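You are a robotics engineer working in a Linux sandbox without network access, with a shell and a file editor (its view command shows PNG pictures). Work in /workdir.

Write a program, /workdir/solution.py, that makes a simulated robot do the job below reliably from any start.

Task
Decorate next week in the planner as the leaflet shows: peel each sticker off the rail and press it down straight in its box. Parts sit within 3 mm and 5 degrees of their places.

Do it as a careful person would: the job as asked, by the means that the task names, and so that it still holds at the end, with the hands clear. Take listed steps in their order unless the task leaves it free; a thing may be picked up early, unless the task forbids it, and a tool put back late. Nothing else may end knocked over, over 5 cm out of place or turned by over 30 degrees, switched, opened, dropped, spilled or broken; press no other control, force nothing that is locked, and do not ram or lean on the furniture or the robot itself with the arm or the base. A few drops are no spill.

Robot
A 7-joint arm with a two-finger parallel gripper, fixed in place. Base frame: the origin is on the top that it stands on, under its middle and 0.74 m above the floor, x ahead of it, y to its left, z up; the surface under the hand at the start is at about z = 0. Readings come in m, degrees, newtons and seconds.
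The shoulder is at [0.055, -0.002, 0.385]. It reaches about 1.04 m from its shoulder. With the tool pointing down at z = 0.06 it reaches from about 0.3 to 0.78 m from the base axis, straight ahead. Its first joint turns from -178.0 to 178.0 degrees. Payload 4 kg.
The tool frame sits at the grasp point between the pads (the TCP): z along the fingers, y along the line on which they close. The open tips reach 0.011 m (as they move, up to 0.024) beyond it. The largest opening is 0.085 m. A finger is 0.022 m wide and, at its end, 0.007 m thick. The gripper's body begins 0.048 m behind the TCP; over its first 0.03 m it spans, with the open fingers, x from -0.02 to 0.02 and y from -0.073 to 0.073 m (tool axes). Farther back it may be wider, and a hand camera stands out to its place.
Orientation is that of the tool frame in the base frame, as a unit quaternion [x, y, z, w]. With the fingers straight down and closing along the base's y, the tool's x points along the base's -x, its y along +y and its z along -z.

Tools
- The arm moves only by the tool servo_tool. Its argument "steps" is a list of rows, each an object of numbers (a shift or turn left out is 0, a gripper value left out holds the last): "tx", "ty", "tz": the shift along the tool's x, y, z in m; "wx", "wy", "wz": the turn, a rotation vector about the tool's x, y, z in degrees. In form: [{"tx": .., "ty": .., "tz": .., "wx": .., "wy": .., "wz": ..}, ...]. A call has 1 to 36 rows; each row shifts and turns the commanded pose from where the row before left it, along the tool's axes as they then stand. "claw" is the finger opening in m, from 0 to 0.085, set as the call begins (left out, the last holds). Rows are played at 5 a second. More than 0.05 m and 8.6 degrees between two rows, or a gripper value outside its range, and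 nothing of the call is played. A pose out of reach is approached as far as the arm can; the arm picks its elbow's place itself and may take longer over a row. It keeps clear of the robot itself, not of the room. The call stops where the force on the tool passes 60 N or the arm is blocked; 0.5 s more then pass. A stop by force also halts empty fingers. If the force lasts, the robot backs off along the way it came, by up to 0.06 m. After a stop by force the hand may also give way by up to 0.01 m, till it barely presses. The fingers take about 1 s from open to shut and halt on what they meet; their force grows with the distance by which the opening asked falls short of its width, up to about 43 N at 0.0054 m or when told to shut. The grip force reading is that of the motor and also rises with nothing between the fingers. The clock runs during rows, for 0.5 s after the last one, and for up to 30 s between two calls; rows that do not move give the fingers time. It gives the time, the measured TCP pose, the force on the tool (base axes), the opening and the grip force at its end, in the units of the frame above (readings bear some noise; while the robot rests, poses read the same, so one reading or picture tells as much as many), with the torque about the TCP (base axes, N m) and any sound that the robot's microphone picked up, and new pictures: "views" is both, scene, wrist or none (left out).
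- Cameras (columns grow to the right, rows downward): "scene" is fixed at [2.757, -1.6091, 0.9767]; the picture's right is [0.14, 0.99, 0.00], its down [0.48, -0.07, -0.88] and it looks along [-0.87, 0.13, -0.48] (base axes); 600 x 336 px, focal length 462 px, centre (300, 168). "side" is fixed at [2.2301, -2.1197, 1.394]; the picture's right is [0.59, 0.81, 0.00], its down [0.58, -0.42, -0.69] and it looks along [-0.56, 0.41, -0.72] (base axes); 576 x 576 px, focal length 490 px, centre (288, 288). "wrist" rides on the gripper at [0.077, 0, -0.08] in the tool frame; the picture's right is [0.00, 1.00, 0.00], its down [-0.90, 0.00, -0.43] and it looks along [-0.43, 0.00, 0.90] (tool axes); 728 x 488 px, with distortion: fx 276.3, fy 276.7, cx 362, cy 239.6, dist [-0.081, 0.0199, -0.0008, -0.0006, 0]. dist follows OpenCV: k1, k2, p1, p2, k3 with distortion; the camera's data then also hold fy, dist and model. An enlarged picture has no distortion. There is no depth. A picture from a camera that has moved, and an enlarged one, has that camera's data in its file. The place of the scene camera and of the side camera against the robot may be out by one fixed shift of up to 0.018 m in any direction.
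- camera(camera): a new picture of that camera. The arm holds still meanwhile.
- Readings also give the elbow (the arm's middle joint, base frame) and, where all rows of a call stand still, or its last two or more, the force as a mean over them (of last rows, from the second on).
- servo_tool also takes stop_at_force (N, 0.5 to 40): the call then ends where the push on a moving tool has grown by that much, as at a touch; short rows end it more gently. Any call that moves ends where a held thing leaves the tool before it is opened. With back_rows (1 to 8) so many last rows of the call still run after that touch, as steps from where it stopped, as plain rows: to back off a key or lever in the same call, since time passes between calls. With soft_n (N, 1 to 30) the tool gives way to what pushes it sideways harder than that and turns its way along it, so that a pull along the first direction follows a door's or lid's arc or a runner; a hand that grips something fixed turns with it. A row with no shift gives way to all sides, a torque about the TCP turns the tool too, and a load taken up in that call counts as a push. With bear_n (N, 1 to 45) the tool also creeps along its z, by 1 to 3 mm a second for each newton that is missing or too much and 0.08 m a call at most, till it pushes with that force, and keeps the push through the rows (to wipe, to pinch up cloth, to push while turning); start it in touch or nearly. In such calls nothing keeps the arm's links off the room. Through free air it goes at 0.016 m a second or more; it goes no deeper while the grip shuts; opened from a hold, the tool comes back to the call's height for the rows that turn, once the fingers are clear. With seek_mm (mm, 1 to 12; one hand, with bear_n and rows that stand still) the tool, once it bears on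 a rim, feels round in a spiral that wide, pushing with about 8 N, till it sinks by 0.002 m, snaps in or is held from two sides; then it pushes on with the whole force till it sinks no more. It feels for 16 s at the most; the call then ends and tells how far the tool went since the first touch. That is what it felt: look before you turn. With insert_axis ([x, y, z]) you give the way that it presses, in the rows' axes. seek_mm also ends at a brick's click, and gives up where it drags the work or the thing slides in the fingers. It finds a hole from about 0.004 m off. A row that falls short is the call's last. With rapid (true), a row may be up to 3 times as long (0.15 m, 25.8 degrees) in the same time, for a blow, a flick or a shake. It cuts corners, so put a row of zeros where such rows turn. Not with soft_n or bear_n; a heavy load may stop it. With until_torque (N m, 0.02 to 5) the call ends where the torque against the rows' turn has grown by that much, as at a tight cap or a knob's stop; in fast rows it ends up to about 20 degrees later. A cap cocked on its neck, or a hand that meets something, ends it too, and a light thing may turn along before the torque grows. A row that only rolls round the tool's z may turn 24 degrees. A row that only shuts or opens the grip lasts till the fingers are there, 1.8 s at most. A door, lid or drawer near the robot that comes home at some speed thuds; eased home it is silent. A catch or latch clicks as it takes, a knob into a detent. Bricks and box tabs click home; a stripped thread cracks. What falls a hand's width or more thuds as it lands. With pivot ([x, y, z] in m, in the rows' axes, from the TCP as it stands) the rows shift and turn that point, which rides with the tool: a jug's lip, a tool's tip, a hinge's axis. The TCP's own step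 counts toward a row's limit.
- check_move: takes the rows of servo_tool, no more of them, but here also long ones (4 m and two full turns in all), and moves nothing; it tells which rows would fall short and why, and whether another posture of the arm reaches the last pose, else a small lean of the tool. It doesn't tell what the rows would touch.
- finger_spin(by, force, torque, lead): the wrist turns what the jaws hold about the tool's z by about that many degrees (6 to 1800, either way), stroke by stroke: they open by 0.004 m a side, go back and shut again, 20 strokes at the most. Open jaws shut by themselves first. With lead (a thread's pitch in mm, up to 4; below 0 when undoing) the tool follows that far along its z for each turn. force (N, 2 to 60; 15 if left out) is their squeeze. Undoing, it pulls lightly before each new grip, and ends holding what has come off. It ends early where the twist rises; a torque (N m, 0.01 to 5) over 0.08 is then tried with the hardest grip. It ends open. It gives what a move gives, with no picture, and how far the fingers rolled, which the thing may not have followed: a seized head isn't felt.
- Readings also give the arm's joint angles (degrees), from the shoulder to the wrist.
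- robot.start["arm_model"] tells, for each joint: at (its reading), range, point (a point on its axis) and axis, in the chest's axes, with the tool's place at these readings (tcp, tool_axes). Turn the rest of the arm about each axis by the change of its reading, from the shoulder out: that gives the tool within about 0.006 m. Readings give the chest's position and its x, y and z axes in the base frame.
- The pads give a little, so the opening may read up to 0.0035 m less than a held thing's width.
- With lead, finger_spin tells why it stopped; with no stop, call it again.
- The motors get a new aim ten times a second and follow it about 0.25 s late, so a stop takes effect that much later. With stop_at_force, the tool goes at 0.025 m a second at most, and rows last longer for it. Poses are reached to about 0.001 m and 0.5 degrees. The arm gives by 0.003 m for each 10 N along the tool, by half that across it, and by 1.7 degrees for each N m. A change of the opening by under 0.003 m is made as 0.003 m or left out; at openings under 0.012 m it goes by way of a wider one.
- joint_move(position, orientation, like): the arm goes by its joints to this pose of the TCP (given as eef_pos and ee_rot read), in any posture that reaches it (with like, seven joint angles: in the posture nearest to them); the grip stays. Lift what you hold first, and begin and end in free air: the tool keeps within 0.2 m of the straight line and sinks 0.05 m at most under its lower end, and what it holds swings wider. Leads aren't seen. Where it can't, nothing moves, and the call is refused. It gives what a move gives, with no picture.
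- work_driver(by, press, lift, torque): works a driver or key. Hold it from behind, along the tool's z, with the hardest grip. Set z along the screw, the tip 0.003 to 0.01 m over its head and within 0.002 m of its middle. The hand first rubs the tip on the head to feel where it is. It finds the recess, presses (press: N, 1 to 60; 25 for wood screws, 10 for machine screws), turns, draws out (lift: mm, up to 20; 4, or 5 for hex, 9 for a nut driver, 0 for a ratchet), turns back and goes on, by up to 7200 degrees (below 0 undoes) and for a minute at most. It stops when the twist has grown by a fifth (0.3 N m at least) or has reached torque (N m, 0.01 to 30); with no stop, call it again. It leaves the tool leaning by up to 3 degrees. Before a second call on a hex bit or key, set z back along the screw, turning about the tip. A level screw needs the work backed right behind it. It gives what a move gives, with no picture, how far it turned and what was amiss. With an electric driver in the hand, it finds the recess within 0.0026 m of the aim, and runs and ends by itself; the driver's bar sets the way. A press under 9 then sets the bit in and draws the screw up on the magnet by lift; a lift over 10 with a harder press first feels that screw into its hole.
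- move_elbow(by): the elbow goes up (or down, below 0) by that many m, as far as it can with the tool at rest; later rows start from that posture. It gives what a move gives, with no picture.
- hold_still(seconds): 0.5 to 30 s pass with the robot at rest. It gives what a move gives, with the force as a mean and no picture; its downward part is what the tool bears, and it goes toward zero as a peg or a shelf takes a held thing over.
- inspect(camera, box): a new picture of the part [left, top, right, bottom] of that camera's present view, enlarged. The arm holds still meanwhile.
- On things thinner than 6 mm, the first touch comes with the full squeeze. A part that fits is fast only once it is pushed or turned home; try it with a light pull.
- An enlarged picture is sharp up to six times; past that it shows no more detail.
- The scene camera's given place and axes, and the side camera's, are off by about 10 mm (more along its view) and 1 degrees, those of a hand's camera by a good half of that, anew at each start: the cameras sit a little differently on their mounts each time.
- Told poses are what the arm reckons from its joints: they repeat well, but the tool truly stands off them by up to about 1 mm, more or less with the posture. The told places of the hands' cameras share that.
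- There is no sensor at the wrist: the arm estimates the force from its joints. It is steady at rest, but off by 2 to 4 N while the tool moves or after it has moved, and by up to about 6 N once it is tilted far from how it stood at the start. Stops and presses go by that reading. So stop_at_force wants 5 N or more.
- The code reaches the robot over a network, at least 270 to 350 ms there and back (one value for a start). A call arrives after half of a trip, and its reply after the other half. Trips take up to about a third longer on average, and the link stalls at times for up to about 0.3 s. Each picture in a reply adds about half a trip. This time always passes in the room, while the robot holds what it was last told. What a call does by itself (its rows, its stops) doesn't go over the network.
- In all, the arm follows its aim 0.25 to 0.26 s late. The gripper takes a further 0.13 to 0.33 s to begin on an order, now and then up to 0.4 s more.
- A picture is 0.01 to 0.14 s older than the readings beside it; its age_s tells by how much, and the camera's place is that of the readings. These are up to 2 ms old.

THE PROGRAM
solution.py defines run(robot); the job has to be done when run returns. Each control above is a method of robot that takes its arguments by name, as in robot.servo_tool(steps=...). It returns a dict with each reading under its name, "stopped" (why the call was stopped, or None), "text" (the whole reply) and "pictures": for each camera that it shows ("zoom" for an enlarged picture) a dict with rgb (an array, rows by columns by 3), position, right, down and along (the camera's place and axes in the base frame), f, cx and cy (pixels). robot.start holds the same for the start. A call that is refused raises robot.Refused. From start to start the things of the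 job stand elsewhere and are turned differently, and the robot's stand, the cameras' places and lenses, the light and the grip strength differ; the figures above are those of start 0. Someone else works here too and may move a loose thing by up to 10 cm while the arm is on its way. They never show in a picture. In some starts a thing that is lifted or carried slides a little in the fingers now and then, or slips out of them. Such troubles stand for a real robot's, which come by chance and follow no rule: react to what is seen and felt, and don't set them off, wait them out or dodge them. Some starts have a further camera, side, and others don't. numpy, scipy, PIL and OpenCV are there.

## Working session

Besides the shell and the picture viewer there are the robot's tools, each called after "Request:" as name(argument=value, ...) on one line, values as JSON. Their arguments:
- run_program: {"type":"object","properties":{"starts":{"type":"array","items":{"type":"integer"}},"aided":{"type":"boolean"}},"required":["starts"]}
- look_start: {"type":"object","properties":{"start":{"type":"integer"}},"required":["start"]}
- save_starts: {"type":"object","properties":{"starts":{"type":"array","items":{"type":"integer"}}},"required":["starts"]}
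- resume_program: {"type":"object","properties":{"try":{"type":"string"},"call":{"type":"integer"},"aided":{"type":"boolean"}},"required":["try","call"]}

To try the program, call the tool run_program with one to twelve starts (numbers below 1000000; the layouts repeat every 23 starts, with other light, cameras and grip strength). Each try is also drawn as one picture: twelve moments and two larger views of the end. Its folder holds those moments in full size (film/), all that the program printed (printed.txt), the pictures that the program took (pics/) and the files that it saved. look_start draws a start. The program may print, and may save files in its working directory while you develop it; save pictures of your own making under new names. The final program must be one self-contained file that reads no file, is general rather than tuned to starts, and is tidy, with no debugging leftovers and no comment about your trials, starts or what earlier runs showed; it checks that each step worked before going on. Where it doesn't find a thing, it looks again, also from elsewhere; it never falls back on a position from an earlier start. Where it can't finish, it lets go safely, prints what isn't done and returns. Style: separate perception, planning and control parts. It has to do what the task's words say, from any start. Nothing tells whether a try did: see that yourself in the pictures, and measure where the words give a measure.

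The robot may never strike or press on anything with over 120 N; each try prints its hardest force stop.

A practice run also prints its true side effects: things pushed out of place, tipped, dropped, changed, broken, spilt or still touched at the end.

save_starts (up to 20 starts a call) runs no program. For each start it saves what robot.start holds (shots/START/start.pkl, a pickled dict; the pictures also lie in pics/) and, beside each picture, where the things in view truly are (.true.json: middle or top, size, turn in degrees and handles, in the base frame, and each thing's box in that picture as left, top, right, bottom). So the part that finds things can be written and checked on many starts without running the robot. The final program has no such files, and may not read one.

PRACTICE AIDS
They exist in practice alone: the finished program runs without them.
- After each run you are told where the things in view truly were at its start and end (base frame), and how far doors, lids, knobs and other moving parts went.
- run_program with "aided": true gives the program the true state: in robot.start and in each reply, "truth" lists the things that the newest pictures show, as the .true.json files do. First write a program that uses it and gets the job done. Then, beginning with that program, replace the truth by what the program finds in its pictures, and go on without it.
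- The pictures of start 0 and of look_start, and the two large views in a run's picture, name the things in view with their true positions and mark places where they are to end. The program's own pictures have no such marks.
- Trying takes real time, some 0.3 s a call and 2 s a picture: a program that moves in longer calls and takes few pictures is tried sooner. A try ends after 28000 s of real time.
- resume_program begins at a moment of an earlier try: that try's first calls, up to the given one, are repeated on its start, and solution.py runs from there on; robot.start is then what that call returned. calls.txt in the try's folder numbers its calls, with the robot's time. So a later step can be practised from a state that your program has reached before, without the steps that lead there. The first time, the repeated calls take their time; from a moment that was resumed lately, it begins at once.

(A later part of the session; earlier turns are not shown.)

```bash
cd /workdir; cat src/d_search.py src/e_find.py
```

```text
def tone(rgb, pitch=None):
    """Log brightness and two log colour ratios: a change of light or colour cast only adds to them."""
    r, g, b = np.moveaxis(np.log(np.asarray(rgb, np.float32) + 12), -1, 0)
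    return np.stack([(r + g + b) / 7.5, r - g, b - (r + g) / 2], -1)


def ink(rgb, pitch):
    """How much darker each pixel is than the paper around it, up to the darkness of a printed line."""
    grey = rgb.mean(-1)
    size = 2 * round(0.004 / pitch) + 1
    paper = cv2.morphologyEx(grey, cv2.MORPH_CLOSE, np.ones((size, size), np.uint8))
    return cv2.GaussianBlur(np.minimum(1 - grey / (paper + 1), 0.35), (0, 0), 1.0)[..., None]


class Pattern:
    """The expected look of a flat thing, to be searched for in a view."""

    HIDDEN = -1.0  # the score of a place of which the view shows too little

    def __init__(self, rgb, mask, pitch, describe):
        self.pitch, self.describe = pitch, describe
        self.features = describe(rgb.astype(np.float32), pitch)
        self.mask = mask.astype(np.float32)
        self.half = (np.array(mask.shape[::-1]) - 1) / 2 * pitch

    def scores(self, rgb, shown, least_share):
        """Normalised correlation at every offset, over the pixels that the view shows."""
        def slide(a, b):
            return cv2.matchTemplate(a, b, cv2.TM_CCORR)

        shown = shown.astype(np.float32)
        count = np.maximum(slide(shown, self.mask), 1)
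        product = power = own_power = 0
        for seen, own in zip(np.moveaxis(self.describe(rgb, self.pitch), -1, 0), np.moveaxis(self.features, -1, 0)):
            seen, own = seen - seen.mean(), own - own.mean()
            seen_sum, own_sum = slide(seen * shown, self.mask), slide(shown, own * self.mask)
            product = product + slide(seen * shown, own * self.mask) - seen_sum * own_sum / count
            power = power + slide(seen * seen * shown, self.mask) - seen_sum ** 2 / count
            own_power = own_power + slide(shown, own * own * self.mask) - own_sum ** 2 / count
        share = count / self.mask.sum()
        score = product / np.sqrt(np.maximum(power, 0.1 * own_power).clip(1e-6) * own_power.clip(1e-6))
        return np.where(share >= least_share, score * share ** 0.2, self.HIDDEN)

    def find(self, view, planes, reach, least_share=0.5):
        """The best (score, frame) within a reach (x, y) of the origins of the given planes."""
        grid = plane_grid(self.half[0] + reach[0], self.half[1] + reach[1], self.pitch)
        best = (self.HIDDEN, planes[0])
        for plane in planes:
            scores = self.scores(*view.read(apply(plane, grid)), least_share)
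            row, column = np.unravel_index(np.argmax(scores), scores.shape)
            if scores[row, column] > best[0]:
                x, y = column - (scores.shape[1] - 1) / 2, (scores.shape[0] - 1) / 2 - row
                best = (float(scores[row, column]), plane @ shift(x * self.pitch, y * self.pitch))
        return best


def turned(pose, yaws):
    return [pose @ turn("z", yaw) for yaw in yaws]


class Print:
    """The printed lines of the planner's pages."""

    PITCH, HALF = 0.0001, (0.2, 0.12)
    PAPER, LINE, BAND = (220, 220, 220), (105, 110, 120), (85, 100, 150)

    def __init__(self):
        columns, rows = (2 * round(half / self.PITCH) + 1 for half in self.HALF)
        sheet = np.full((rows, columns, 3), self.PAPER, np.uint8)
        for box in BOXES:
            w, h = box.outline
            cv2.rectangle(sheet, self._pixel(box.x - w, box.y + h), self._pixel(box.x + w, box.y - h), self.LINE, 4)
            if box.size == TALL:
                cv2.rectangle(sheet, self._pixel(box.x - w, box.y + h + 0.0023),
                              self._pixel(box.x + w, box.y + h + 0.0007), self.BAND, -1)
        self.levels = [sheet]
        for _ in range(5):
            self.levels.append(cv2.pyrDown(self.levels[-1]))

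    def _pixel(self, x, y):
        return round((x + self.HALF[0]) / self.PITCH), round((self.HALF[1] - y) / self.PITCH)

    def read(self, points, blur):
        """Colours at a 2D array of page points, as blurred as pixels of that size show them."""
        index = int(np.clip(round(np.log2(blur / self.PITCH)), 0, len(self.levels) - 1))
        uv = (points[..., :2] * (1, -1) + self.HALF) / (self.PITCH * 2 ** index)
        return cv2.remap(self.levels[index], uv.astype(np.float32), None, cv2.INTER_LINEAR,
                         borderMode=cv2.BORDER_REPLICATE).astype(np.float32)


PRINT = Print()


def on_pages(points):
    x, y = np.abs(points[..., 0]), np.abs(points[..., 1])
    return (x > SPIRAL_HALF_WIDTH) & (x < PAGES_HALF[0]) & (y < PAGES_HALF[1])


def covered(points, boxes, margin):
    hidden = np.zeros(points.shape[:-1], bool)
    for box in boxes:
        hidden |= box.covers(points, margin)
    return hidden


def mat_pattern(pitch):
    """White pages between two ends of a green mat."""
    grid = plane_grid(MAT_HALF_LENGTH - 0.03, PAGES_HALF[1] - 0.01, pitch)
    rgb = np.where(on_pages(grid)[..., None], (200, 203, 206), (50, 85, 75))
    return Pattern(cv2.GaussianBlur(rgb.astype(np.float32), (0, 0), 0.8), np.ones(grid.shape[:2]), pitch, tone)


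def grid_pattern(filled, pitch=0.0015):
    """The boxes of the pages, but for those that hold a sticker."""
    grid = plane_grid(PAGES_HALF[0], PAGES_HALF[1], pitch)
    x, y = np.abs(grid[..., 0]), grid[..., 1]
    mask = (x > 0.022) & (x < 0.18) & (y > -0.108) & (y < 0.092)
    return Pattern(PRINT.read(grid, pitch), mask & ~covered(grid, filled, 0.003), pitch, ink)


@dataclass
class LineMarks:
    """Where a view shows printed lines: rays from the camera, and the lines that they should meet."""
    told: np.ndarray
    rays: np.ndarray
    points: np.ndarray
    normals: np.ndarray
    spread: np.ndarray

    def misses(self, page, mount_error):
        camera = inverse(page) @ self.told @ mount_error
        directions = self.rays @ camera[:3, :3].T
        hits = camera[:3, 3] - directions * (camera[2, 3] / directions[:, 2])[:, None]
        return ((hits - self.points) * self.normals).sum(1)

    def both_ways(self):
        """How many marks there are on the scarcer of the two line directions."""
        upright = int((np.abs(self.normals[:, 0]) > 0.5).sum())
        return min(upright, len(self.normals) - upright)


def line_probes():
    """Middles and normals of short pieces of the boxes' left, right and upper lines."""
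    probes = set()
    for box in BOXES:
        w, h = box.outline
        for side, share in itertools.product((-1, 1), (-0.45, 0.45)):
            x = np.clip(box.x + side * (w + 0.00085), 0.005 - PAGES_HALF[0], PAGES_HALF[0] - 0.005)
            probes.add((round(x, 5), round(box.y + share * h, 4), 1, 0))
        for x in np.arange(-w + 0.01, w, 0.0195):
            probes.add((round(box.x + x, 4), round(box.y + h, 4), 0, 1))
            if box.size != TALL:
                probes.add((round(box.x + x, 4), round(box.y - h, 4), 0, 1))
    probes = np.array(sorted(probes))
    zeros = np.zeros((len(probes), 1))
    return np.hstack([probes[:, :2], zeros]), np.hstack([probes[:, 2:], zeros])


def mark_lines(view, page, filled, reach):
    """Find each printed line within a reach of where the page's frame puts it."""
    step, half_width = 0.0002, 18
    points, normals = line_probes()
    slack = round(reach / step)
    across = np.arange(-half_width - slack, half_width + slack + 1) * step
    tangents = normals[:, [1, 0, 2]]
    spots = (points[:, None, None] + normals[:, None, None] * across[None, None, :, None]
             + tangents[:, None, None] * np.linspace(-0.006, 0.006, 9)[None, :, None, None])
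    flat = spots.reshape(-1, len(across), 3)
    colours, shown = view.read(apply(page, flat))
    shown = (shown & ~covered(flat, filled, 0.0003)).reshape(len(points), -1).all(1)
    profiles = np.log(colours.mean(-1) + 5).reshape(spots.shape[:3]).mean(1)
    slope = np.linspace(-1, 1, 2 * half_width + 1)
    slope /= np.linalg.norm(slope)

    def detrend(rows):
        rows = rows - rows.mean(-1, keepdims=True)
        return rows - (rows @ slope)[..., None] * slope

    kept, offsets, spread = [], [], []
    for i in np.flatnonzero(shown):
        pixel = view.pixel_size(apply(page, points[i]))
        own = PRINT.read(spots[i, 4:5], pixel * 0.7).mean(-1)
        own = detrend(np.log(cv2.GaussianBlur(own, (0, 0), 0.4 * pixel / step)[0, slack:len(across) - slack] + 5))
        windows = detrend(np.lib.stride_tricks.sliding_window_view(profiles[i], len(own)))
        gains = windows @ own / (own @ own)
        scores = gains * np.linalg.norm(own) / (np.linalg.norm(windows, axis=1) + 1e-6)
        k = int(np.argmax(np.where((gains > 0.3) & (gains < 2.5), scores * np.minimum(gains, 1), -1)))
        if 0 < k < len(scores) - 1 and scores[k] > 0.8 and 0.3 < gains[k] < 2.5:
            kept.append(i)
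            offsets.append((peak_of(gains, k) - slack) * step)
            spread.append(0.0001 + 0.15 * pixel)
    found = apply(inverse(view.pose) @ page, points[kept] + normals[kept] * np.array(offsets)[:, None])
    return LineMarks(view.told, found, points[kept], normals[kept], np.array(spread))


def peak_of(values, index):
    """The place, finer than one sample, of the peak at or beside an index."""
    index = int(np.clip(index - 1 + np.argmax(values[index - 1:index + 2]), 1, len(values) - 2))
    before, middle, after = values[index - 1:index + 2]
    return index + float(np.clip((after - before) / (2 * max(2 * middle - before - after, 1e-9)), -1, 1))


def fit_page(view, page, filled, reaches=(0.004, 0.0015)):
    """The page's frame as this view shows it and the marks used, or (None, None) with too few lines."""
    marks = None
    for reach in reaches:
        marks = mark_lines(view, page, filled, reach)
        if marks.both_ways() < 2 or len(marks.rays) < 8:
            return None, None

        def misfit(values):
            misses = marks.misses(page @ nudge(values), view.mount.error) / marks.spread
            return np.r_[misses, values[2:5] / (0.001, 0.003, 0.003)]

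        fit = least_squares(misfit, np.zeros(6), loss="soft_l1", x_scale=0.001)
        page = page @ nudge(fit.x)
    return (page, marks) if np.median(np.abs(fit.fun[:-3])) < 2 else (None, None)


def guess_planner(view, around, reach):
    """(score, frame) of the likeliest planner on its mat; the frame may be half a turn out."""
    return mat_pattern(0.012).find(view, turned(shift(*around, PAGE_HEIGHT), range(0, 180, 6)), (reach, reach), 0.4)


def find_planner(view, guess, filled, reach=0.05, yaws=range(-6, 7)):
    """The planner's frame near a guess, with the marks that show it, or (None, None)."""
    score, page = grid_pattern(filled).find(view, turned(guess, yaws), (reach, reach), 0.2)
    return fit_page(view, page, filled) if score > 0.55 else (None, None)


def spot_planner(view, around, filled):
    """The planner's frame wherever a view from above shows it, or None."""
    _, guess = guess_planner(view, around, 0.36)
    return find_planner(view, guess, filled, 0.05, [*range(-8, 9), *range(172, 189)])[0]


def calibrate(all_marks, page):
    """The mount's error and the planner's frame that best explain several views, and the misfit in metres."""
    def unpack(values):
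        own = [nudge(part) for part in values[10:].reshape(-1, 6)]
        return nudge(values[:6]), level(*values[6:10]), own

    def misfit(values):
        error, planner, own = unpack(values)
        misses = [marks.misses(planner @ drift, error) / marks.spread for marks, drift in zip(all_marks, own)]
        drifts = values[10:].reshape(-1, 6) / ([0.0004] * 3 + [0.001] * 3)
        priors = [values[:6] / ([0.005] * 3 + [0.01] * 3), [(values[8] - PAGE_HEIGHT) / 0.0006], drifts.ravel()]
        return np.concatenate(misses + priors)

    start = np.r_[np.zeros(6), page[:2, 3], PAGE_HEIGHT, yaw_of(page), np.zeros(6 * len(all_marks))]
    scale = np.where(np.arange(len(start)) == 9, 0.1, 0.001)
    fit = least_squares(misfit, least_squares(misfit, start, x_scale=scale).x, x_scale=scale, loss="soft_l1")
    return fit.x[:6], unpack(fit.x)[1], float(np.abs(fit.x[10:].reshape(-1, 6)[:, :3]).max())


LOOK_PITCH, LOOK_WHITE = 0.00025, 200.0


def read_face(view, place, size, white):
    """A sticker's face in the view, scaled so that the given white reads as LOOK_WHITE."""
    rgb, shown = view.read(apply(place, plane_grid(size[0] / 2, size[1] / 2, LOOK_PITCH)))
    return rgb * (LOOK_WHITE / white), bool(shown.all())


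def rail_white(view, place, rail):
    """The colour of the bare rail behind a sticker."""
    x = (inverse(rail) @ place)[0, 3]
    rgb, _ = view.read(apply(rail @ shift(x, RAIL_DEPTH - 0.006), plane_grid(0.015, 0.001, 0.001)))
    return np.maximum(np.median(rgb, (0, 1)), 1)


def fit_outline(view, guess, size, reach):
    """The frame near a guess at which a rectangle of this size lies best on colour edges."""
    def best(planes, reach, pitch):
        w, h = round(size[0] / 2 / pitch), round(size[1] / 2 / pitch)
        upright, across = np.zeros((2, 2 * h + 1, 2 * w + 1), np.float32)
        upright[:, [0, -1]], across[[0, -1]] = 1, 1
        grid, found = plane_grid(size[0] / 2 + reach, size[1] / 2 + reach, pitch), []
        for plane in planes:
            rgb, shown = view.read(apply(plane, grid))
            rise, run = (np.sqrt(np.linalg.norm(part, axis=-1)) * shown
                         for part in np.gradient(cv2.GaussianBlur(tone(rgb), (0, 0), 1.0), axis=(0, 1)))
            scores = (cv2.matchTemplate(run.astype(np.float32), upright, cv2.TM_CCORR)
                      + cv2.matchTemplate(rise.astype(np.float32), across, cv2.TM_CCORR))
            row, column = np.unravel_index(np.argmax(scores), scores.shape)
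            x, y = column - (scores.shape[1] - 1) / 2, (scores.shape[0] - 1) / 2 - row
            found.append((scores[row, column], plane @ shift(x * pitch, y * pitch)))
        return max(found, key=lambda item: item[0])[1]

    rough = best(turned(guess, np.arange(-6, 6.1, 1.5)), reach, 0.0005)
    return best(turned(rough, np.arange(-1.2, 1.3, 0.3)), 0.001, 0.0002)


def find_stickers(view, page):
    """The stickers on the part of the rail that the view shows."""
    rail = page @ RAIL_FROM_PLANNER
    strip = plane_grid(RAIL_HALF_LENGTH - 0.005, 0.002, 0.001)
    xs = strip[0, :, 0]
    front, front_shown = view.read(apply(rail @ shift(0, 0.010), strip))
    back, back_shown = view.read(apply(rail @ shift(0, RAIL_DEPTH - 0.006), strip))
    shown = (front_shown & back_shown & view.read(apply(rail @ shift(0, -0.022), strip))[1]).all(0)
    bare = cv2.blur(tone(back), (15, 5)).mean(0)
    taken = (np.linalg.norm(tone(front) - bare, axis=-1).mean(0) > 0.14) & shown
    taken = cv2.morphologyEx(np.pad(taken, 9).astype(np.uint8), cv2.MORPH_CLOSE, np.ones(9, np.uint8)).ravel()
    stickers = []
    for first, last in np.flatnonzero(np.diff(taken)).reshape(-1, 2) - 8:
        size = min((TALL, WIDE), key=lambda size: abs(size[0] - (last - first) * 0.001))
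        if abs(size[0] - (last - first) * 0.001) > 0.009 or not shown[max(first - 3, 0):last + 3].all():
            continue
        place = fit_outline(view, rail @ shift(xs[first:last].mean(), 0.003), size, 0.006)
        look, whole = read_face(view, place, size, rail_white(view, place, rail))
        if whole:
            stickers.append(Sticker(size, inverse(page) @ place, look))
    return stickers


def find_on_rail(view, page, sticker):
    """The sticker's frame and face near its known place on the rail, or (None, None)."""
    place = fit_outline(view, page @ sticker.place, sticker.size, 0.006)
    look, whole = read_face(view, place, sticker.size, rail_white(view, place, page @ RAIL_FROM_PLANNER))
    return (place, look) if whole and colour_gap(look, sticker.look) < 0.2 else (None, None)


def face_pattern(view, place, sticker, part=None, coarseness=1):
    """A sticker on white as the view would show it at a place; part(points) tells what to go by."""
    margin = 16
    rgb = np.pad(sticker.look, ((margin, margin), (margin, margin), (0, 0)), constant_values=LOOK_WHITE)
    blur = 0.5 * max(view.pixel_size(place[:3, 3]) / LOOK_PITCH, coarseness)
    rgb = cv2.GaussianBlur(rgb.astype(np.float32), (0, 0), blur)[::coarseness, ::coarseness]
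    points = plane_grid(*(np.divide(sticker.size, 2) + margin * LOOK_PITCH), LOOK_PITCH)[::coarseness, ::coarseness]
    return Pattern(rgb, np.ones(points.shape[:2]) if part is None else part(points), coarseness * LOOK_PITCH, tone)


def is_on_rail(view, place, sticker):
    """Whether what the fingers leave in sight of a sticker agrees with its sitting at this place."""
    def over_white(points):
        return (np.abs(points[..., :2]) < np.divide(sticker.size, 2)).all(-1) | (points[..., 1] > 0)

    score, _ = face_pattern(view, place, sticker, over_white, 4).find(view, [place], (0.003, 0.003), 0.1)
    return score > 0.35 or score == Pattern.HIDDEN


def offset_in_box(view, page, filled, sticker, part=None):
    """The frame of a sticker on the page against its box, or None if it is not seen there."""
    fitted, _ = fit_page(view, page, filled + [sticker.box])
    seen = box = (page if fitted is None else fitted) @ sticker.box.place
    for coarseness, yaws, reach in ((4, range(-12, 13, 2), 0.012), (1, np.arange(-2, 2.1, 0.4), 0.0015)):
        pattern = face_pattern(view, box, sticker, part, coarseness)
        score, seen = pattern.find(view, turned(seen, yaws), (reach, reach), 0.3)
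    return inverse(box) @ seen if score > 0.5 else None


def colour_gap(a, b):
    """How unlike two faces are in colour and in coarse design."""
    def coarse(look):
        return tone(cv2.resize(look[8:-8, 8:-8], (3, 3), interpolation=cv2.INTER_AREA))

    return float(np.linalg.norm(coarse(a) - coarse(b), axis=-1).mean())


def leaflet_pattern(pitch):
    """The pictured planner's mauve cover around its two white pages."""
    fine = plane_grid(0.205, 0.135, pitch)
    points = fine / LEAFLET_SCALE
    x, y = np.abs(points[..., 0]), np.abs(points[..., 1])
    rgb = np.full(fine.shape, (178, 178, 172), np.float32)
    rgb[(x < 0.1915) & (y < 0.12)] = (160, 122, 138)
    rgb[(x > 0.009) & (x < PAGES_HALF[0]) & (y < PAGES_HALF[1])] = (180, 186, 194)
    mask = (x < 0.022) | (x > 0.185) | (y > 0.107) | (points[..., 1] > 0.09)
    return Pattern(cv2.GaussianBlur(rgb, (0, 0), 0.6), mask, pitch, tone)


def find_leaflet(view, page):
    """The frame of the leaflet behind the rail, or None."""
    def leaning(foot, yaws, depths):
        return [foot @ turn("z", yaw) @ shift(0, depth) @ turn("x", LEAFLET_LEAN) for yaw in yaws for depth in depths]

    face = level(*apply(page, (0, 0.38, 0))[:2], 0, yaw_of(page))
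    stages = [(0.007, np.arange(-40, 41, 8), np.arange(-0.2, 0.23, 0.025), (0.3, 0.014)),
              (0.004, np.arange(-9, 10, 3), np.arange(-0.032, 0.033, 0.008), (0.024, 0.008)),
              (0.002, np.arange(-2, 3), np.arange(-0.008, 0.009, 0.004), (0.008, 0.004))]
    for pitch, yaws, depths, reach in stages:
        foot = level(*face[:2, 3], LEAFLET_MIDDLE_HEIGHT, yaw_of(face))
        score, face = leaflet_pattern(pitch).find(view, leaning(foot, yaws, depths), reach, 0.55)
    return face if score > 0.6 else None


def read_leaflet(view, face):
    """The faces that the leaflet shows, by box, or None if the view misses part of it."""
    face = face @ np.diag([LEAFLET_SCALE, LEAFLET_SCALE, 1, 1])
    looks = {}
    for box in BOXES:
        looks[box], whole = read_face(view, face @ box.place, box.size, LOOK_WHITE)
        if not whole:
            return None
    means = {box: look[16:-16, 16:-16].mean((0, 1)) for box, look in looks.items()}
    usual = tone(np.median(list(means.values()), 0))
    empty = [box for box in BOXES if np.linalg.norm(tone(means[box]) - usual) < 0.2]
    if not empty:
        return None
    pictured = {}
    for box in BOXES:
        if box not in empty:
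            nearest = sorted(empty, key=lambda other: np.hypot(other.x - box.x, other.y - box.y))[:3]
            pictured[box] = looks[box] * (LOOK_WHITE / np.mean([means[other] for other in nearest], 0))
    return pictured


def assign_boxes(stickers, pictured):
    """Give each sticker the box in which the leaflet shows it; return the boxes left without one."""
    boxes = list(pictured)
    gaps = np.array([[colour_gap(sticker.look, pictured[box]) if sticker.size == box.size else 9.0 for box in boxes]
                     for sticker in stickers]).reshape(len(stickers), len(boxes))
    for sticker in stickers:
        sticker.box = None
    for i, j in zip(*linear_sum_assignment(gaps)):
        if gaps[i, j] < 0.5:
            stickers[i].box = boxes[j]
    return [box for box in boxes if all(sticker.box != box for sticker in stickers)]
```

```bash
cd /workdir; cat src/f_arm.py src/g_plan.py
```

```text
# ======================================================================================================
# Planning
# ======================================================================================================

class ArmModel:
    """The arm's kinematics. Postures are in degrees."""

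    def __init__(self, start):
        model, axes = start["arm_model"], np.array(start["chest axes"]).T
        self.home = np.array(model["at"], float)
        self.limits = np.array(model["range"], float)
        self.points = np.array(model["point"]) @ axes.T + start["chest position"]
        self.axes = np.array(model["axis"]) @ axes.T
        self.axes /= np.linalg.norm(self.axes, axis=1)[:, None]
        self.tool = frame(Rotation.from_quat(start["ee_rot"]).as_matrix(), start["eef_pos"])
        self.shoulder, elbow, wrist = self.points[[1, 3, 5]]
        self.upper_arm, self.forearm = np.linalg.norm(elbow - self.shoulder), np.linalg.norm(wrist - elbow)
        self.wrist_in_tool = apply(inverse(self.tool), wrist)

    def forward(self, posture):
        """The tool's frame, and a point on each joint's axis with its direction."""
        steps = Rotation.from_rotvec(self.axes * (posture - self.home)[:, None], degrees=True).as_matrix()
        rotation, origin, points, axes = np.eye(3), np.zeros(3), np.zeros((7, 3)), np.zeros((7, 3))
        for i, step in enumerate(steps):
            points[i], axes[i] = rotation @ self.points[i] + origin, rotation @ self.axes[i]
            rotation = rotation @ step
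            origin = points[i] - rotation @ self.points[i]
        return frame(rotation, origin) @ self.tool, points, axes

    def solve(self, goal, posture):
        """The posture near the given one that reaches a goal, whatever the joints' ranges; or None."""
        for _ in range(40):
            tool, points, axes = self.forward(posture)
            error = np.r_[goal[:3, 3] - tool[:3, 3], 0.3 * Rotation.from_matrix(goal[:3, :3] @ tool[:3, :3].T).as_rotvec()]
            if np.linalg.norm(error) < 5e-4:
                return posture
            jacobian = np.vstack([np.cross(axes, tool[:3, 3] - points).T, 0.3 * axes.T])
            step = jacobian.T @ np.linalg.solve(jacobian @ jacobian.T + 1e-4 * np.eye(6), error)
            posture = posture + np.degrees(step * min(1, 0.5 / np.abs(step).max()))
        return None

    def elbow_bend(self, goal):
        a, b = self.upper_arm, self.forearm
        span = np.linalg.norm(apply(goal, self.wrist_in_tool) - self.shoulder)
        return float(np.degrees(np.arccos(np.clip((span * span - a * a - b * b) / (2 * a * b), -1, 1))))

    def reach_strain(self, goal):
        """The strain that a pose puts on the elbow, however the other joints stand."""
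        bend = self.elbow_bend(goal)
        return max(0.0, (40 - bend) / 22, (bend - self.limits[3, 1] + 20) / 16)

    def postures(self, goal):
        """The two postures with the elbow up that reach a goal, one for each way of the wrist."""
        if self.reach_strain(goal) > 1:
            return []
        wrist = apply(goal, self.wrist_in_tool) - self.shoulder
        a, b, c = self.upper_arm, self.forearm, np.linalg.norm(wrist)
        lean = np.arccos(wrist[2] / c) - np.arccos((a * a + c * c - b * b) / (2 * a * c))
        posture = np.array([np.degrees(np.arctan2(wrist[1], wrist[0])), np.degrees(lean), 0, self.elbow_bend(goal), 0, 0, 0])
        for _ in range(2):  # aim the tool by the wrist's three joints
            tool, _, axes = self.forward(posture)
            along, across = np.sign(axes[6] @ tool[:3, 2]) * goal[:3, 2], np.cross(axes[5], axes[4])
            posture[4] += np.degrees(np.arctan2(along @ np.cross(axes[4], across), along @ across))
            posture[5] = np.degrees(np.arccos(np.clip(along @ axes[4], -1, 1)))
            tool, _, axes = self.forward(posture)
            posture[6] += np.degrees(np.arctan2(np.cross(tool[:3, 0], goal[:3, 0]) @ axes[6], tool[:3, 0] @ goal[:3, 0]))
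        posture = self.solve(goal, posture)
        if posture is None:
            return []
        flipped = posture * (1, 1, 1, 1, 1, -1, 1) + (0, 0, 0, 0, 180, 0, 180)
        return [(way + 180) % 360 - 180 for way in (posture, flipped)]

    def strain(self, posture):
        """0 for an easy posture, 1 for one that is as near to a joint's end as is wise."""
        room = np.minimum(posture - self.limits[:, 0], self.limits[:, 1] - posture).min()
        return max(0.0, (20 - room) / 16, (40 - posture[3]) / 22, 0.3 * (1 - abs(posture[5]) / 20))


class Room:
    """What the arm must keep clear of, as boxes."""

    # Spheres (x, y, z, radius) in the tool frame around the gripper's body, the wrist and the camera.
    BULK = np.array([(0, 0, -0.11, 0.045), (0, 0, -0.15, 0.048), (0, 0, -0.2, 0.052), (0, 0, -0.26, 0.055),
                     (0.075, -0.03, -0.095, 0.025), (0.075, 0.03, -0.095, 0.025), (0.06, 0, -0.14, 0.045)])
    LEAFLET_TOP = 0.28

    def __init__(self, model, page=None, stickers=()):
        self.model = model
        base = shift(*(model.shoulder - (0.06, 0, 0.385)))
        spans = [(base, (-0.1, -0.135, 0), (0.135, 0.22, 0.11)),  # the robot's stand
                 (base, (-0.08, 0.13, 0), (-0.01, 0.2, 1.5)),  # the post on it
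                 (base, (-1, -2, 0), (-0.16, 2, 2))]  # the wall behind it
        if page is None:
            spans.append((np.eye(4), (-2, -2, -1), (2, 2, self.LEAFLET_TOP)))
        else:
            rail = page @ RAIL_FROM_PLANNER
            spans += [(page, (-2, -2, -1), (2, 2, -0.004)),
                      (page, (-SPIRAL_HALF_WIDTH, -0.115, -1), (SPIRAL_HALF_WIDTH, 0.115, 0.01)),
                      (page, (-0.009, -0.115, -1), (0.009, 0.115, SPIRAL_RISE)),
                      (rail, (-RAIL_HALF_LENGTH, 0, -1), (RAIL_HALF_LENGTH, RAIL_DEPTH, 0)),
                      (rail, (-0.36, RAIL_DEPTH + 0.035, -1), (0.36, 0.5, self.LEAFLET_TOP - rail[2, 3])),
                      (rail, (-2, 0.36, -1), (2, 2, 2))]  # the wall behind the leaflet
            spans += [(page @ sticker.place, (-sticker.size[0] / 2, -sticker.size[1] / 2, -0.002),
                       (sticker.size[0] / 2, sticker.size[1] / 2, 0.002)) for sticker in stickers]
        self.frames = np.array([inverse(pose @ shift(*np.add(low, high) / 2)) for pose, low, high in spans])
        self.halves = np.array([np.subtract(high, low) / 2 for _, low, high in spans])
        self.fingers = {}

    def _distance(self, points):
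        local = np.einsum("bij,pj->bpi", self.frames[:, :3, :3], points) + self.frames[:, None, :3, 3]
        beyond = np.abs(local) - self.halves[:, None]
        return (np.linalg.norm(np.maximum(beyond, 0), axis=-1) + np.minimum(beyond.max(-1), 0)).min(0)

    def gap(self, posture, opening=0.0):
        """The least distance between the arm and the room, or between the hand and the arm."""
        if opening not in self.fingers:
            self.fingers[opening] = np.vstack([np.linspace(block[:4], block[4:], 7).reshape(-1, 3)
                                               for block in gripper_blocks(opening)])
        tool, joints, _ = self.model.forward(posture)
        hand = apply(tool, np.vstack([self.fingers[opening], self.BULK[:, :3]]))
        radii = np.r_[np.zeros(len(self.fingers[opening])), self.BULK[:, 3]]
        forearm = np.linspace(joints[3], joints[5], 5)
        trunk = np.vstack([np.linspace(joints[1] - (0, 0, 0.28), joints[1], 6), np.linspace(joints[1], joints[3], 7)])
        own = np.linalg.norm(hand[:, None] - trunk, axis=-1).min(1) - radii - 0.07
        return float(min((self._distance(hand) - radii).min(), self._distance(forearm).min() - 0.06, own.min()))

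    def rate(self, posture, legs, limit=1.0):
        """The greatest strain along straight moves through (goal, opening) legs; infinite if they fail."""
        worst, pose = self.model.strain(posture), self.model.forward(posture)[0]
        for goal, opening in legs:
            for pose in subdivide(pose, [goal], 0.06, 15):
                posture = self.model.solve(pose, posture)
                if posture is None or self.gap(posture, opening) < 0.001:
                    return np.inf
                worst = max(worst, self.model.strain(posture))
                if worst > limit:
                    return np.inf
        return worst

    def route(self, start, goal):
        """Postures through which the joints can go from one posture to another in free air, or None."""
        def raised(posture, share):
            return posture + share * (np.array([0, 10, 0, 75, 0, 0, 0]) - posture) * (0, 1, 1, 1, 0, 0, 0)

        def sweep(a, b):
            return np.linspace(a, b, 2 + int(np.abs(b - a).max() / 5))

        least = min(0.04, self.gap(start) - 0.004, self.gap(goal) - 0.004)
        for share in (0, 0.2, 0.4, 0.7, 1.0):
            stops = [start, raised(start, share), raised(goal, share), goal] if share else [start, goal]
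            if all(self.gap(posture) > least for a, b in zip(stops, stops[1:]) for posture in sweep(a, b)):
                return [posture for a, b in zip(stops, stops[1:])
                        for posture in np.linspace(a, b, 2 + int(np.abs(b - a)[:6].max() / 60))[1:]]
        return None


# The wrist camera's place in the tool frame, and a direction from it in which nothing hides the view.
CAMERA_IN_TOOL = np.array([0.077, 0.0, -0.08])
CLEAR_SIGHT = np.array([-0.14, 0.0, 0.99])


def sighting(rotation, point, distance):
    """The tool pose of this orientation from which the camera sees a point at that distance."""
    return frame(rotation, np.asarray(point) - rotation @ (CAMERA_IN_TOOL + CLEAR_SIGHT * distance))


def plan_view(room, posture, point, distance, direction, across=None):
    """A posture near the given one from which the camera sees a point, as near as can be to a wished
    direction of sight and with the picture's long side along a wished axis; or None."""
    options = []
    for tilt, swing, roll in itertools.product((0, 15, 30, 45, 60), range(0, 360, 30), range(0, 360, 20)):
        if tilt == 0 and swing:
            continue
        rotation = (turn("z", swing) @ turn("y", 180 - tilt) @ turn("z", roll))[:3, :3]
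        pose = sighting(rotation, point, distance)
        if room.model.reach_strain(pose) < 1:
            off_sight = np.degrees(np.arccos(np.clip(rotation @ CLEAR_SIGHT @ direction, -1, 1)))
            off_axis = 0 if across is None else np.degrees(np.arccos(min(abs(rotation[:, 1] @ across), 1)))
            options.append(((off_sight + 0.7 * off_axis) / 40, pose))
    best = (np.inf, None)
    for cost, pose in sorted(options, key=lambda option: option[0]):
        if cost > best[0]:
            break
        for candidate in room.model.postures(pose):
            strain = room.model.strain(candidate)
            total = cost + strain + np.abs(candidate - posture).max() / 400
            if strain < 1 and total < best[0] and room.gap(candidate) > 0.03:
                best = (total, candidate)
    return best[1]


def bending_path(tilt, pieces, piece, lowest):
    """Where the held end of a strip must go, against its far edge, for that edge to rest on a surface
    without sliding while the end comes down at a fixed tilt: (along, up) from first touch to lowest."""
    tilt = np.radians(tilt)
    slopes = np.full(pieces, 0.9 * tilt)
    top = pieces * piece * np.sin(tilt)
    path = [(-pieces * piece * np.cos(tilt), top)]
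    for height in lowest + (top - lowest) * (1 - np.linspace(0, 1, 11)[1:] ** 1.5):
        slopes = minimize(lambda s: np.sum(np.diff(np.r_[tilt, s]) ** 2), slopes, bounds=[(0, tilt)] * pieces, method="SLSQP",
                          constraints={"type": "eq", "fun": lambda s, h=height: np.sin(s).sum() - h / piece}).x
        path.append((-piece * np.cos(slopes).sum(), height))
    return path


class Hold:
    """A way to pinch a sticker by one end and to roll it off the rail and onto the page.

    The sticker is taken as a strip that runs along y from the held end and bends in stiff pieces.
    heading: the strip's turn against the sticker; skew: the fingers' turn against the strip, in its plane;
    side: on which side of the fingers the camera is.
    """

    OPENING, PARTING = 0.025, 0.013  # of the fingers: to take the sticker, and to let it go
    REST = 0.0008  # the height of the first bend over the page while the sticker's place is checked

    def __init__(self, size, heading, skew, side):
        self.strip, self.skew = turn("z", heading), skew
        self.width, self.length = size if size == TALL else size[::-1]
        self.pieces = 3 if size == TALL else 4
        self.piece = self.length / self.pieces
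        self.bend = self.piece - self.length / 2
        along = np.array([np.sin(np.radians(skew)), np.cos(np.radians(skew)), 0])
        across = side * np.array([along[1], -along[0], 0])
        pad = (np.linspace(-1, 1, 45)[:, None, None] * PAD_HALF_WIDTH * across
               - np.linspace(0, 0.035, 71)[:, None] * along).reshape(-1, 3)
        if size == TALL:  # the pinched patch is centred on the end piece
            y = self.bend - 0.004 - pad[:, 1].max()
            x = -pad[pad[:, 1] + y > -self.length / 2, 0].mean()
        else:  # it lies on the part of the end piece that stands out over the rail's edge
            front = -np.sign(heading)
            x = front * (0.005 - (front * pad[:, 0]).min())
            y = self.bend - 0.005 - pad[np.abs(pad[:, 0] + x) < self.width / 2, 1].max()
        self.grip = frame(np.column_stack([across, np.cross(along, across), along]), (x, y, 0) - TIP_REACH * along)

    def pose(self, place, tilt, along=0.0, up=0.0):
        """The tool pose with the held piece tilted about the first bend, and that bend shifted from its flat place."""
        return place @ self.strip @ shift(0, self.bend + along, up) @ turn("x", -tilt) @ shift(0, -self.bend) @ self.grip

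    def rolling(self, place, tilt, lowest):
        """Tool poses that roll the sticker onto a surface, from the first touch of its far edge."""
        free = self.length - self.piece
        return [self.pose(place, tilt, free + along, up) for along, up in bending_path(tilt, self.pieces - 1, self.piece, lowest)]

    def hanging(self, place, tilt, height):
        """The tool pose with the straight sticker's far edge that high over its place."""
        free, angle = self.length - self.piece, np.radians(tilt)
        return self.pose(place, tilt, free * (1 - np.cos(angle)), free * np.sin(angle) + height)

    def before(self, place, tilt):
        """The tool pose in front of the rail from which the open fingers slide over the sticker's end."""
        return shift(*(place[:3, :3] @ (0, -0.025, 0))) @ self.pose(place, tilt)

    def lying(self, points):
        """Which points of the sticker's frame lie on the page, clear of the fingers, while the end is held."""
        return apply(inverse(self.strip), points)[..., 1] > self.bend + 0.3 * self.piece

    def dab_points(self):
        """Two points on each piece in the sticker's frame, from the far edge to the held end."""
        return [apply(self.strip, (side * (-1) ** i * self.width / 4, self.length / 2 - (i + 0.5) * self.piece, 0))
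                for i in range(self.pieces) for side in (-1, 1)]


@dataclass
class Plan:
    hold: Hold
    pick_tilt: float
    lay_tilt: float
    end_tilt: float
    posture: np.ndarray = None  # at the first pose of the legs

    def laying(self, place):
        """Tool poses that roll the sticker into a place and leave its held end standing."""
        hold = self.hold
        return ([hold.hanging(place, self.lay_tilt, 0.006)] + hold.rolling(place, self.lay_tilt, hold.REST)
                + [hold.pose(place, tilt, 0, hold.REST) for tilt in np.linspace(self.lay_tilt, self.end_tilt, 5)[1:]])

    def leaving(self, place):
        """Tool poses that draw the parted fingers off the sticker's end, and then up."""
        return [self.hold.pose(place, self.end_tilt, -0.02, up) for up in (0.002, 0.06)]

    def legs(self, source, target):
        """The main tool poses from the rail, or with no source from the air, to the page, each with the fingers' opening."""
        hold, legs = self.hold, []
        if source is not None:
            before = hold.before(source, self.pick_tilt)
            legs += [(pose, hold.OPENING) for pose in (shift(z=0.05) @ before, before, hold.pose(source, self.pick_tilt))]
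            legs += [(hold.hanging(source, self.pick_tilt, 0.025), 0.0)]
        legs += [(pose, 0.0) for pose in (hold.hanging(target, self.lay_tilt, 0.08),
                                          hold.pose(target, self.lay_tilt, 0, hold.REST), hold.pose(target, self.end_tilt))]
        return legs + [(pose, hold.PARTING) for pose in self.leaving(target)]


def holds_for(size, tried=()):
    """(cost, hold) for the ways to pinch a sticker of this size; the plainer and the less tried, the cheaper."""
    if size == TALL:
        holds = [(skew / 120, Hold(size, 0, side * skew, side))
                 for skew in (0, 8, 15, 19, 23, 30, 38, 45, 50, 55, 60) for side in (1, -1)]
    else:
        holds = [(abs(skew - 8) / 120, Hold(size, 90 * end, end * skew, side))
                 for skew in (4, 8, 14, 22, 32, 44) for end in (1, -1) for side in (1, -1)]
    return [(cost + 0.3 * sum(np.allclose(hold.grip, other.grip) for other in tried), hold) for cost, hold in holds]


def plans_for(size, holds):
    """(cost, plan) for the ways to carry a sticker with these (cost, hold)s."""
    if size == TALL:
        picks = [(0.0, 35), (0.15, 45), (0.15, 26), (0.4, 55)]
        lays = [(0.0, 65, 88), (0.2, 74, 88), (0.3, 65, 78)]
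    else:
        picks = [(0.0, 35), (0.15, 45), (0.1, 26), (0.25, 18)]
        lays = [(0.0, 65, 88), (0.1, 65, 76), (0.2, 60, 66), (0.3, 54, 58), (0.45, 50, 50), (0.25, 74, 88), (0.4, 80, 88)]
    return [(a + b + c, Plan(hold, pick, lay, end)) for (a, hold), (b, pick), (c, lay, end) in itertools.product(holds, picks, lays)]


def plan_sticker(room, posture, source, target, plans):
    """The plan with which the arm can best bring a sticker from the rail to its box, or None."""
    options = []
    for cost, plan in plans:
        legs = plan.legs(source, target)
        strain = max(room.model.reach_strain(goal) for goal, _ in legs)
        if strain < 1:
            options.append((cost + strain, cost, plan, legs))
    best = (np.inf, None)
    for least, cost, plan, legs in sorted(options, key=lambda option: option[0]):
        if least > best[0] - 0.05:
            break
        for candidate in room.model.postures(legs[0][0]):
            known = cost + np.abs(candidate - posture).max() / 2000
            total = known + room.rate(candidate, legs, min(1.0, best[0] - known))
            if total < best[0]:
                best, plan.posture = (total, plan), candidate
    return best[1]


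def dab_pose(rotation, point):
    """The tool pose of this orientation with the lowest part of the shut fingertips on a point."""
    corners = np.array([(x, y, TIP_REACH) for x in (-PAD_HALF_WIDTH, PAD_HALF_WIDTH) for y in (-0.0065, 0.0065)]) @ rotation.T
    weights = np.exp((corners[:, 2].min() - corners[:, 2]) / 0.001)
    return frame(rotation, point - weights @ corners / weights.sum())


def plan_dabs(room, posture, hold, place):
    """A posture from which the camera sees a lying sticker and the shut fingers can go on to press it down,
    as upright as can be; or None."""
    outward = np.cross(place[:3, 3] - room.model.shoulder, (0, 0, 1))
    outward /= np.linalg.norm(outward)
    best = (np.inf, None)
    for lean, spin in itertools.product((0, 10, -10, 20, 30, 40), (0, 180)):
        if abs(lean) / 40 > best[0]:
            break
        rotation = (nudge(np.r_[0, 0, 0, outward * np.radians(lean)]) @ place @ hold.strip @ turn("z", spin) @ turn("x", 180))[:3, :3]
        dabs = [dab_pose(rotation, point) for point in apply(place, hold.dab_points())]
        legs = [(pose, 0.0) for pose in [shift(z=0.02) @ dabs[0]] + dabs]
        for candidate in room.model.postures(sighting(rotation, place[:3, 3], 0.17)):
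            cost = abs(lean) / 40 + np.abs(candidate - posture).max() / 1000 + room.rate(candidate, legs)
            if cost < best[0]:
                best = (cost, candidate)
    return best[1]
```

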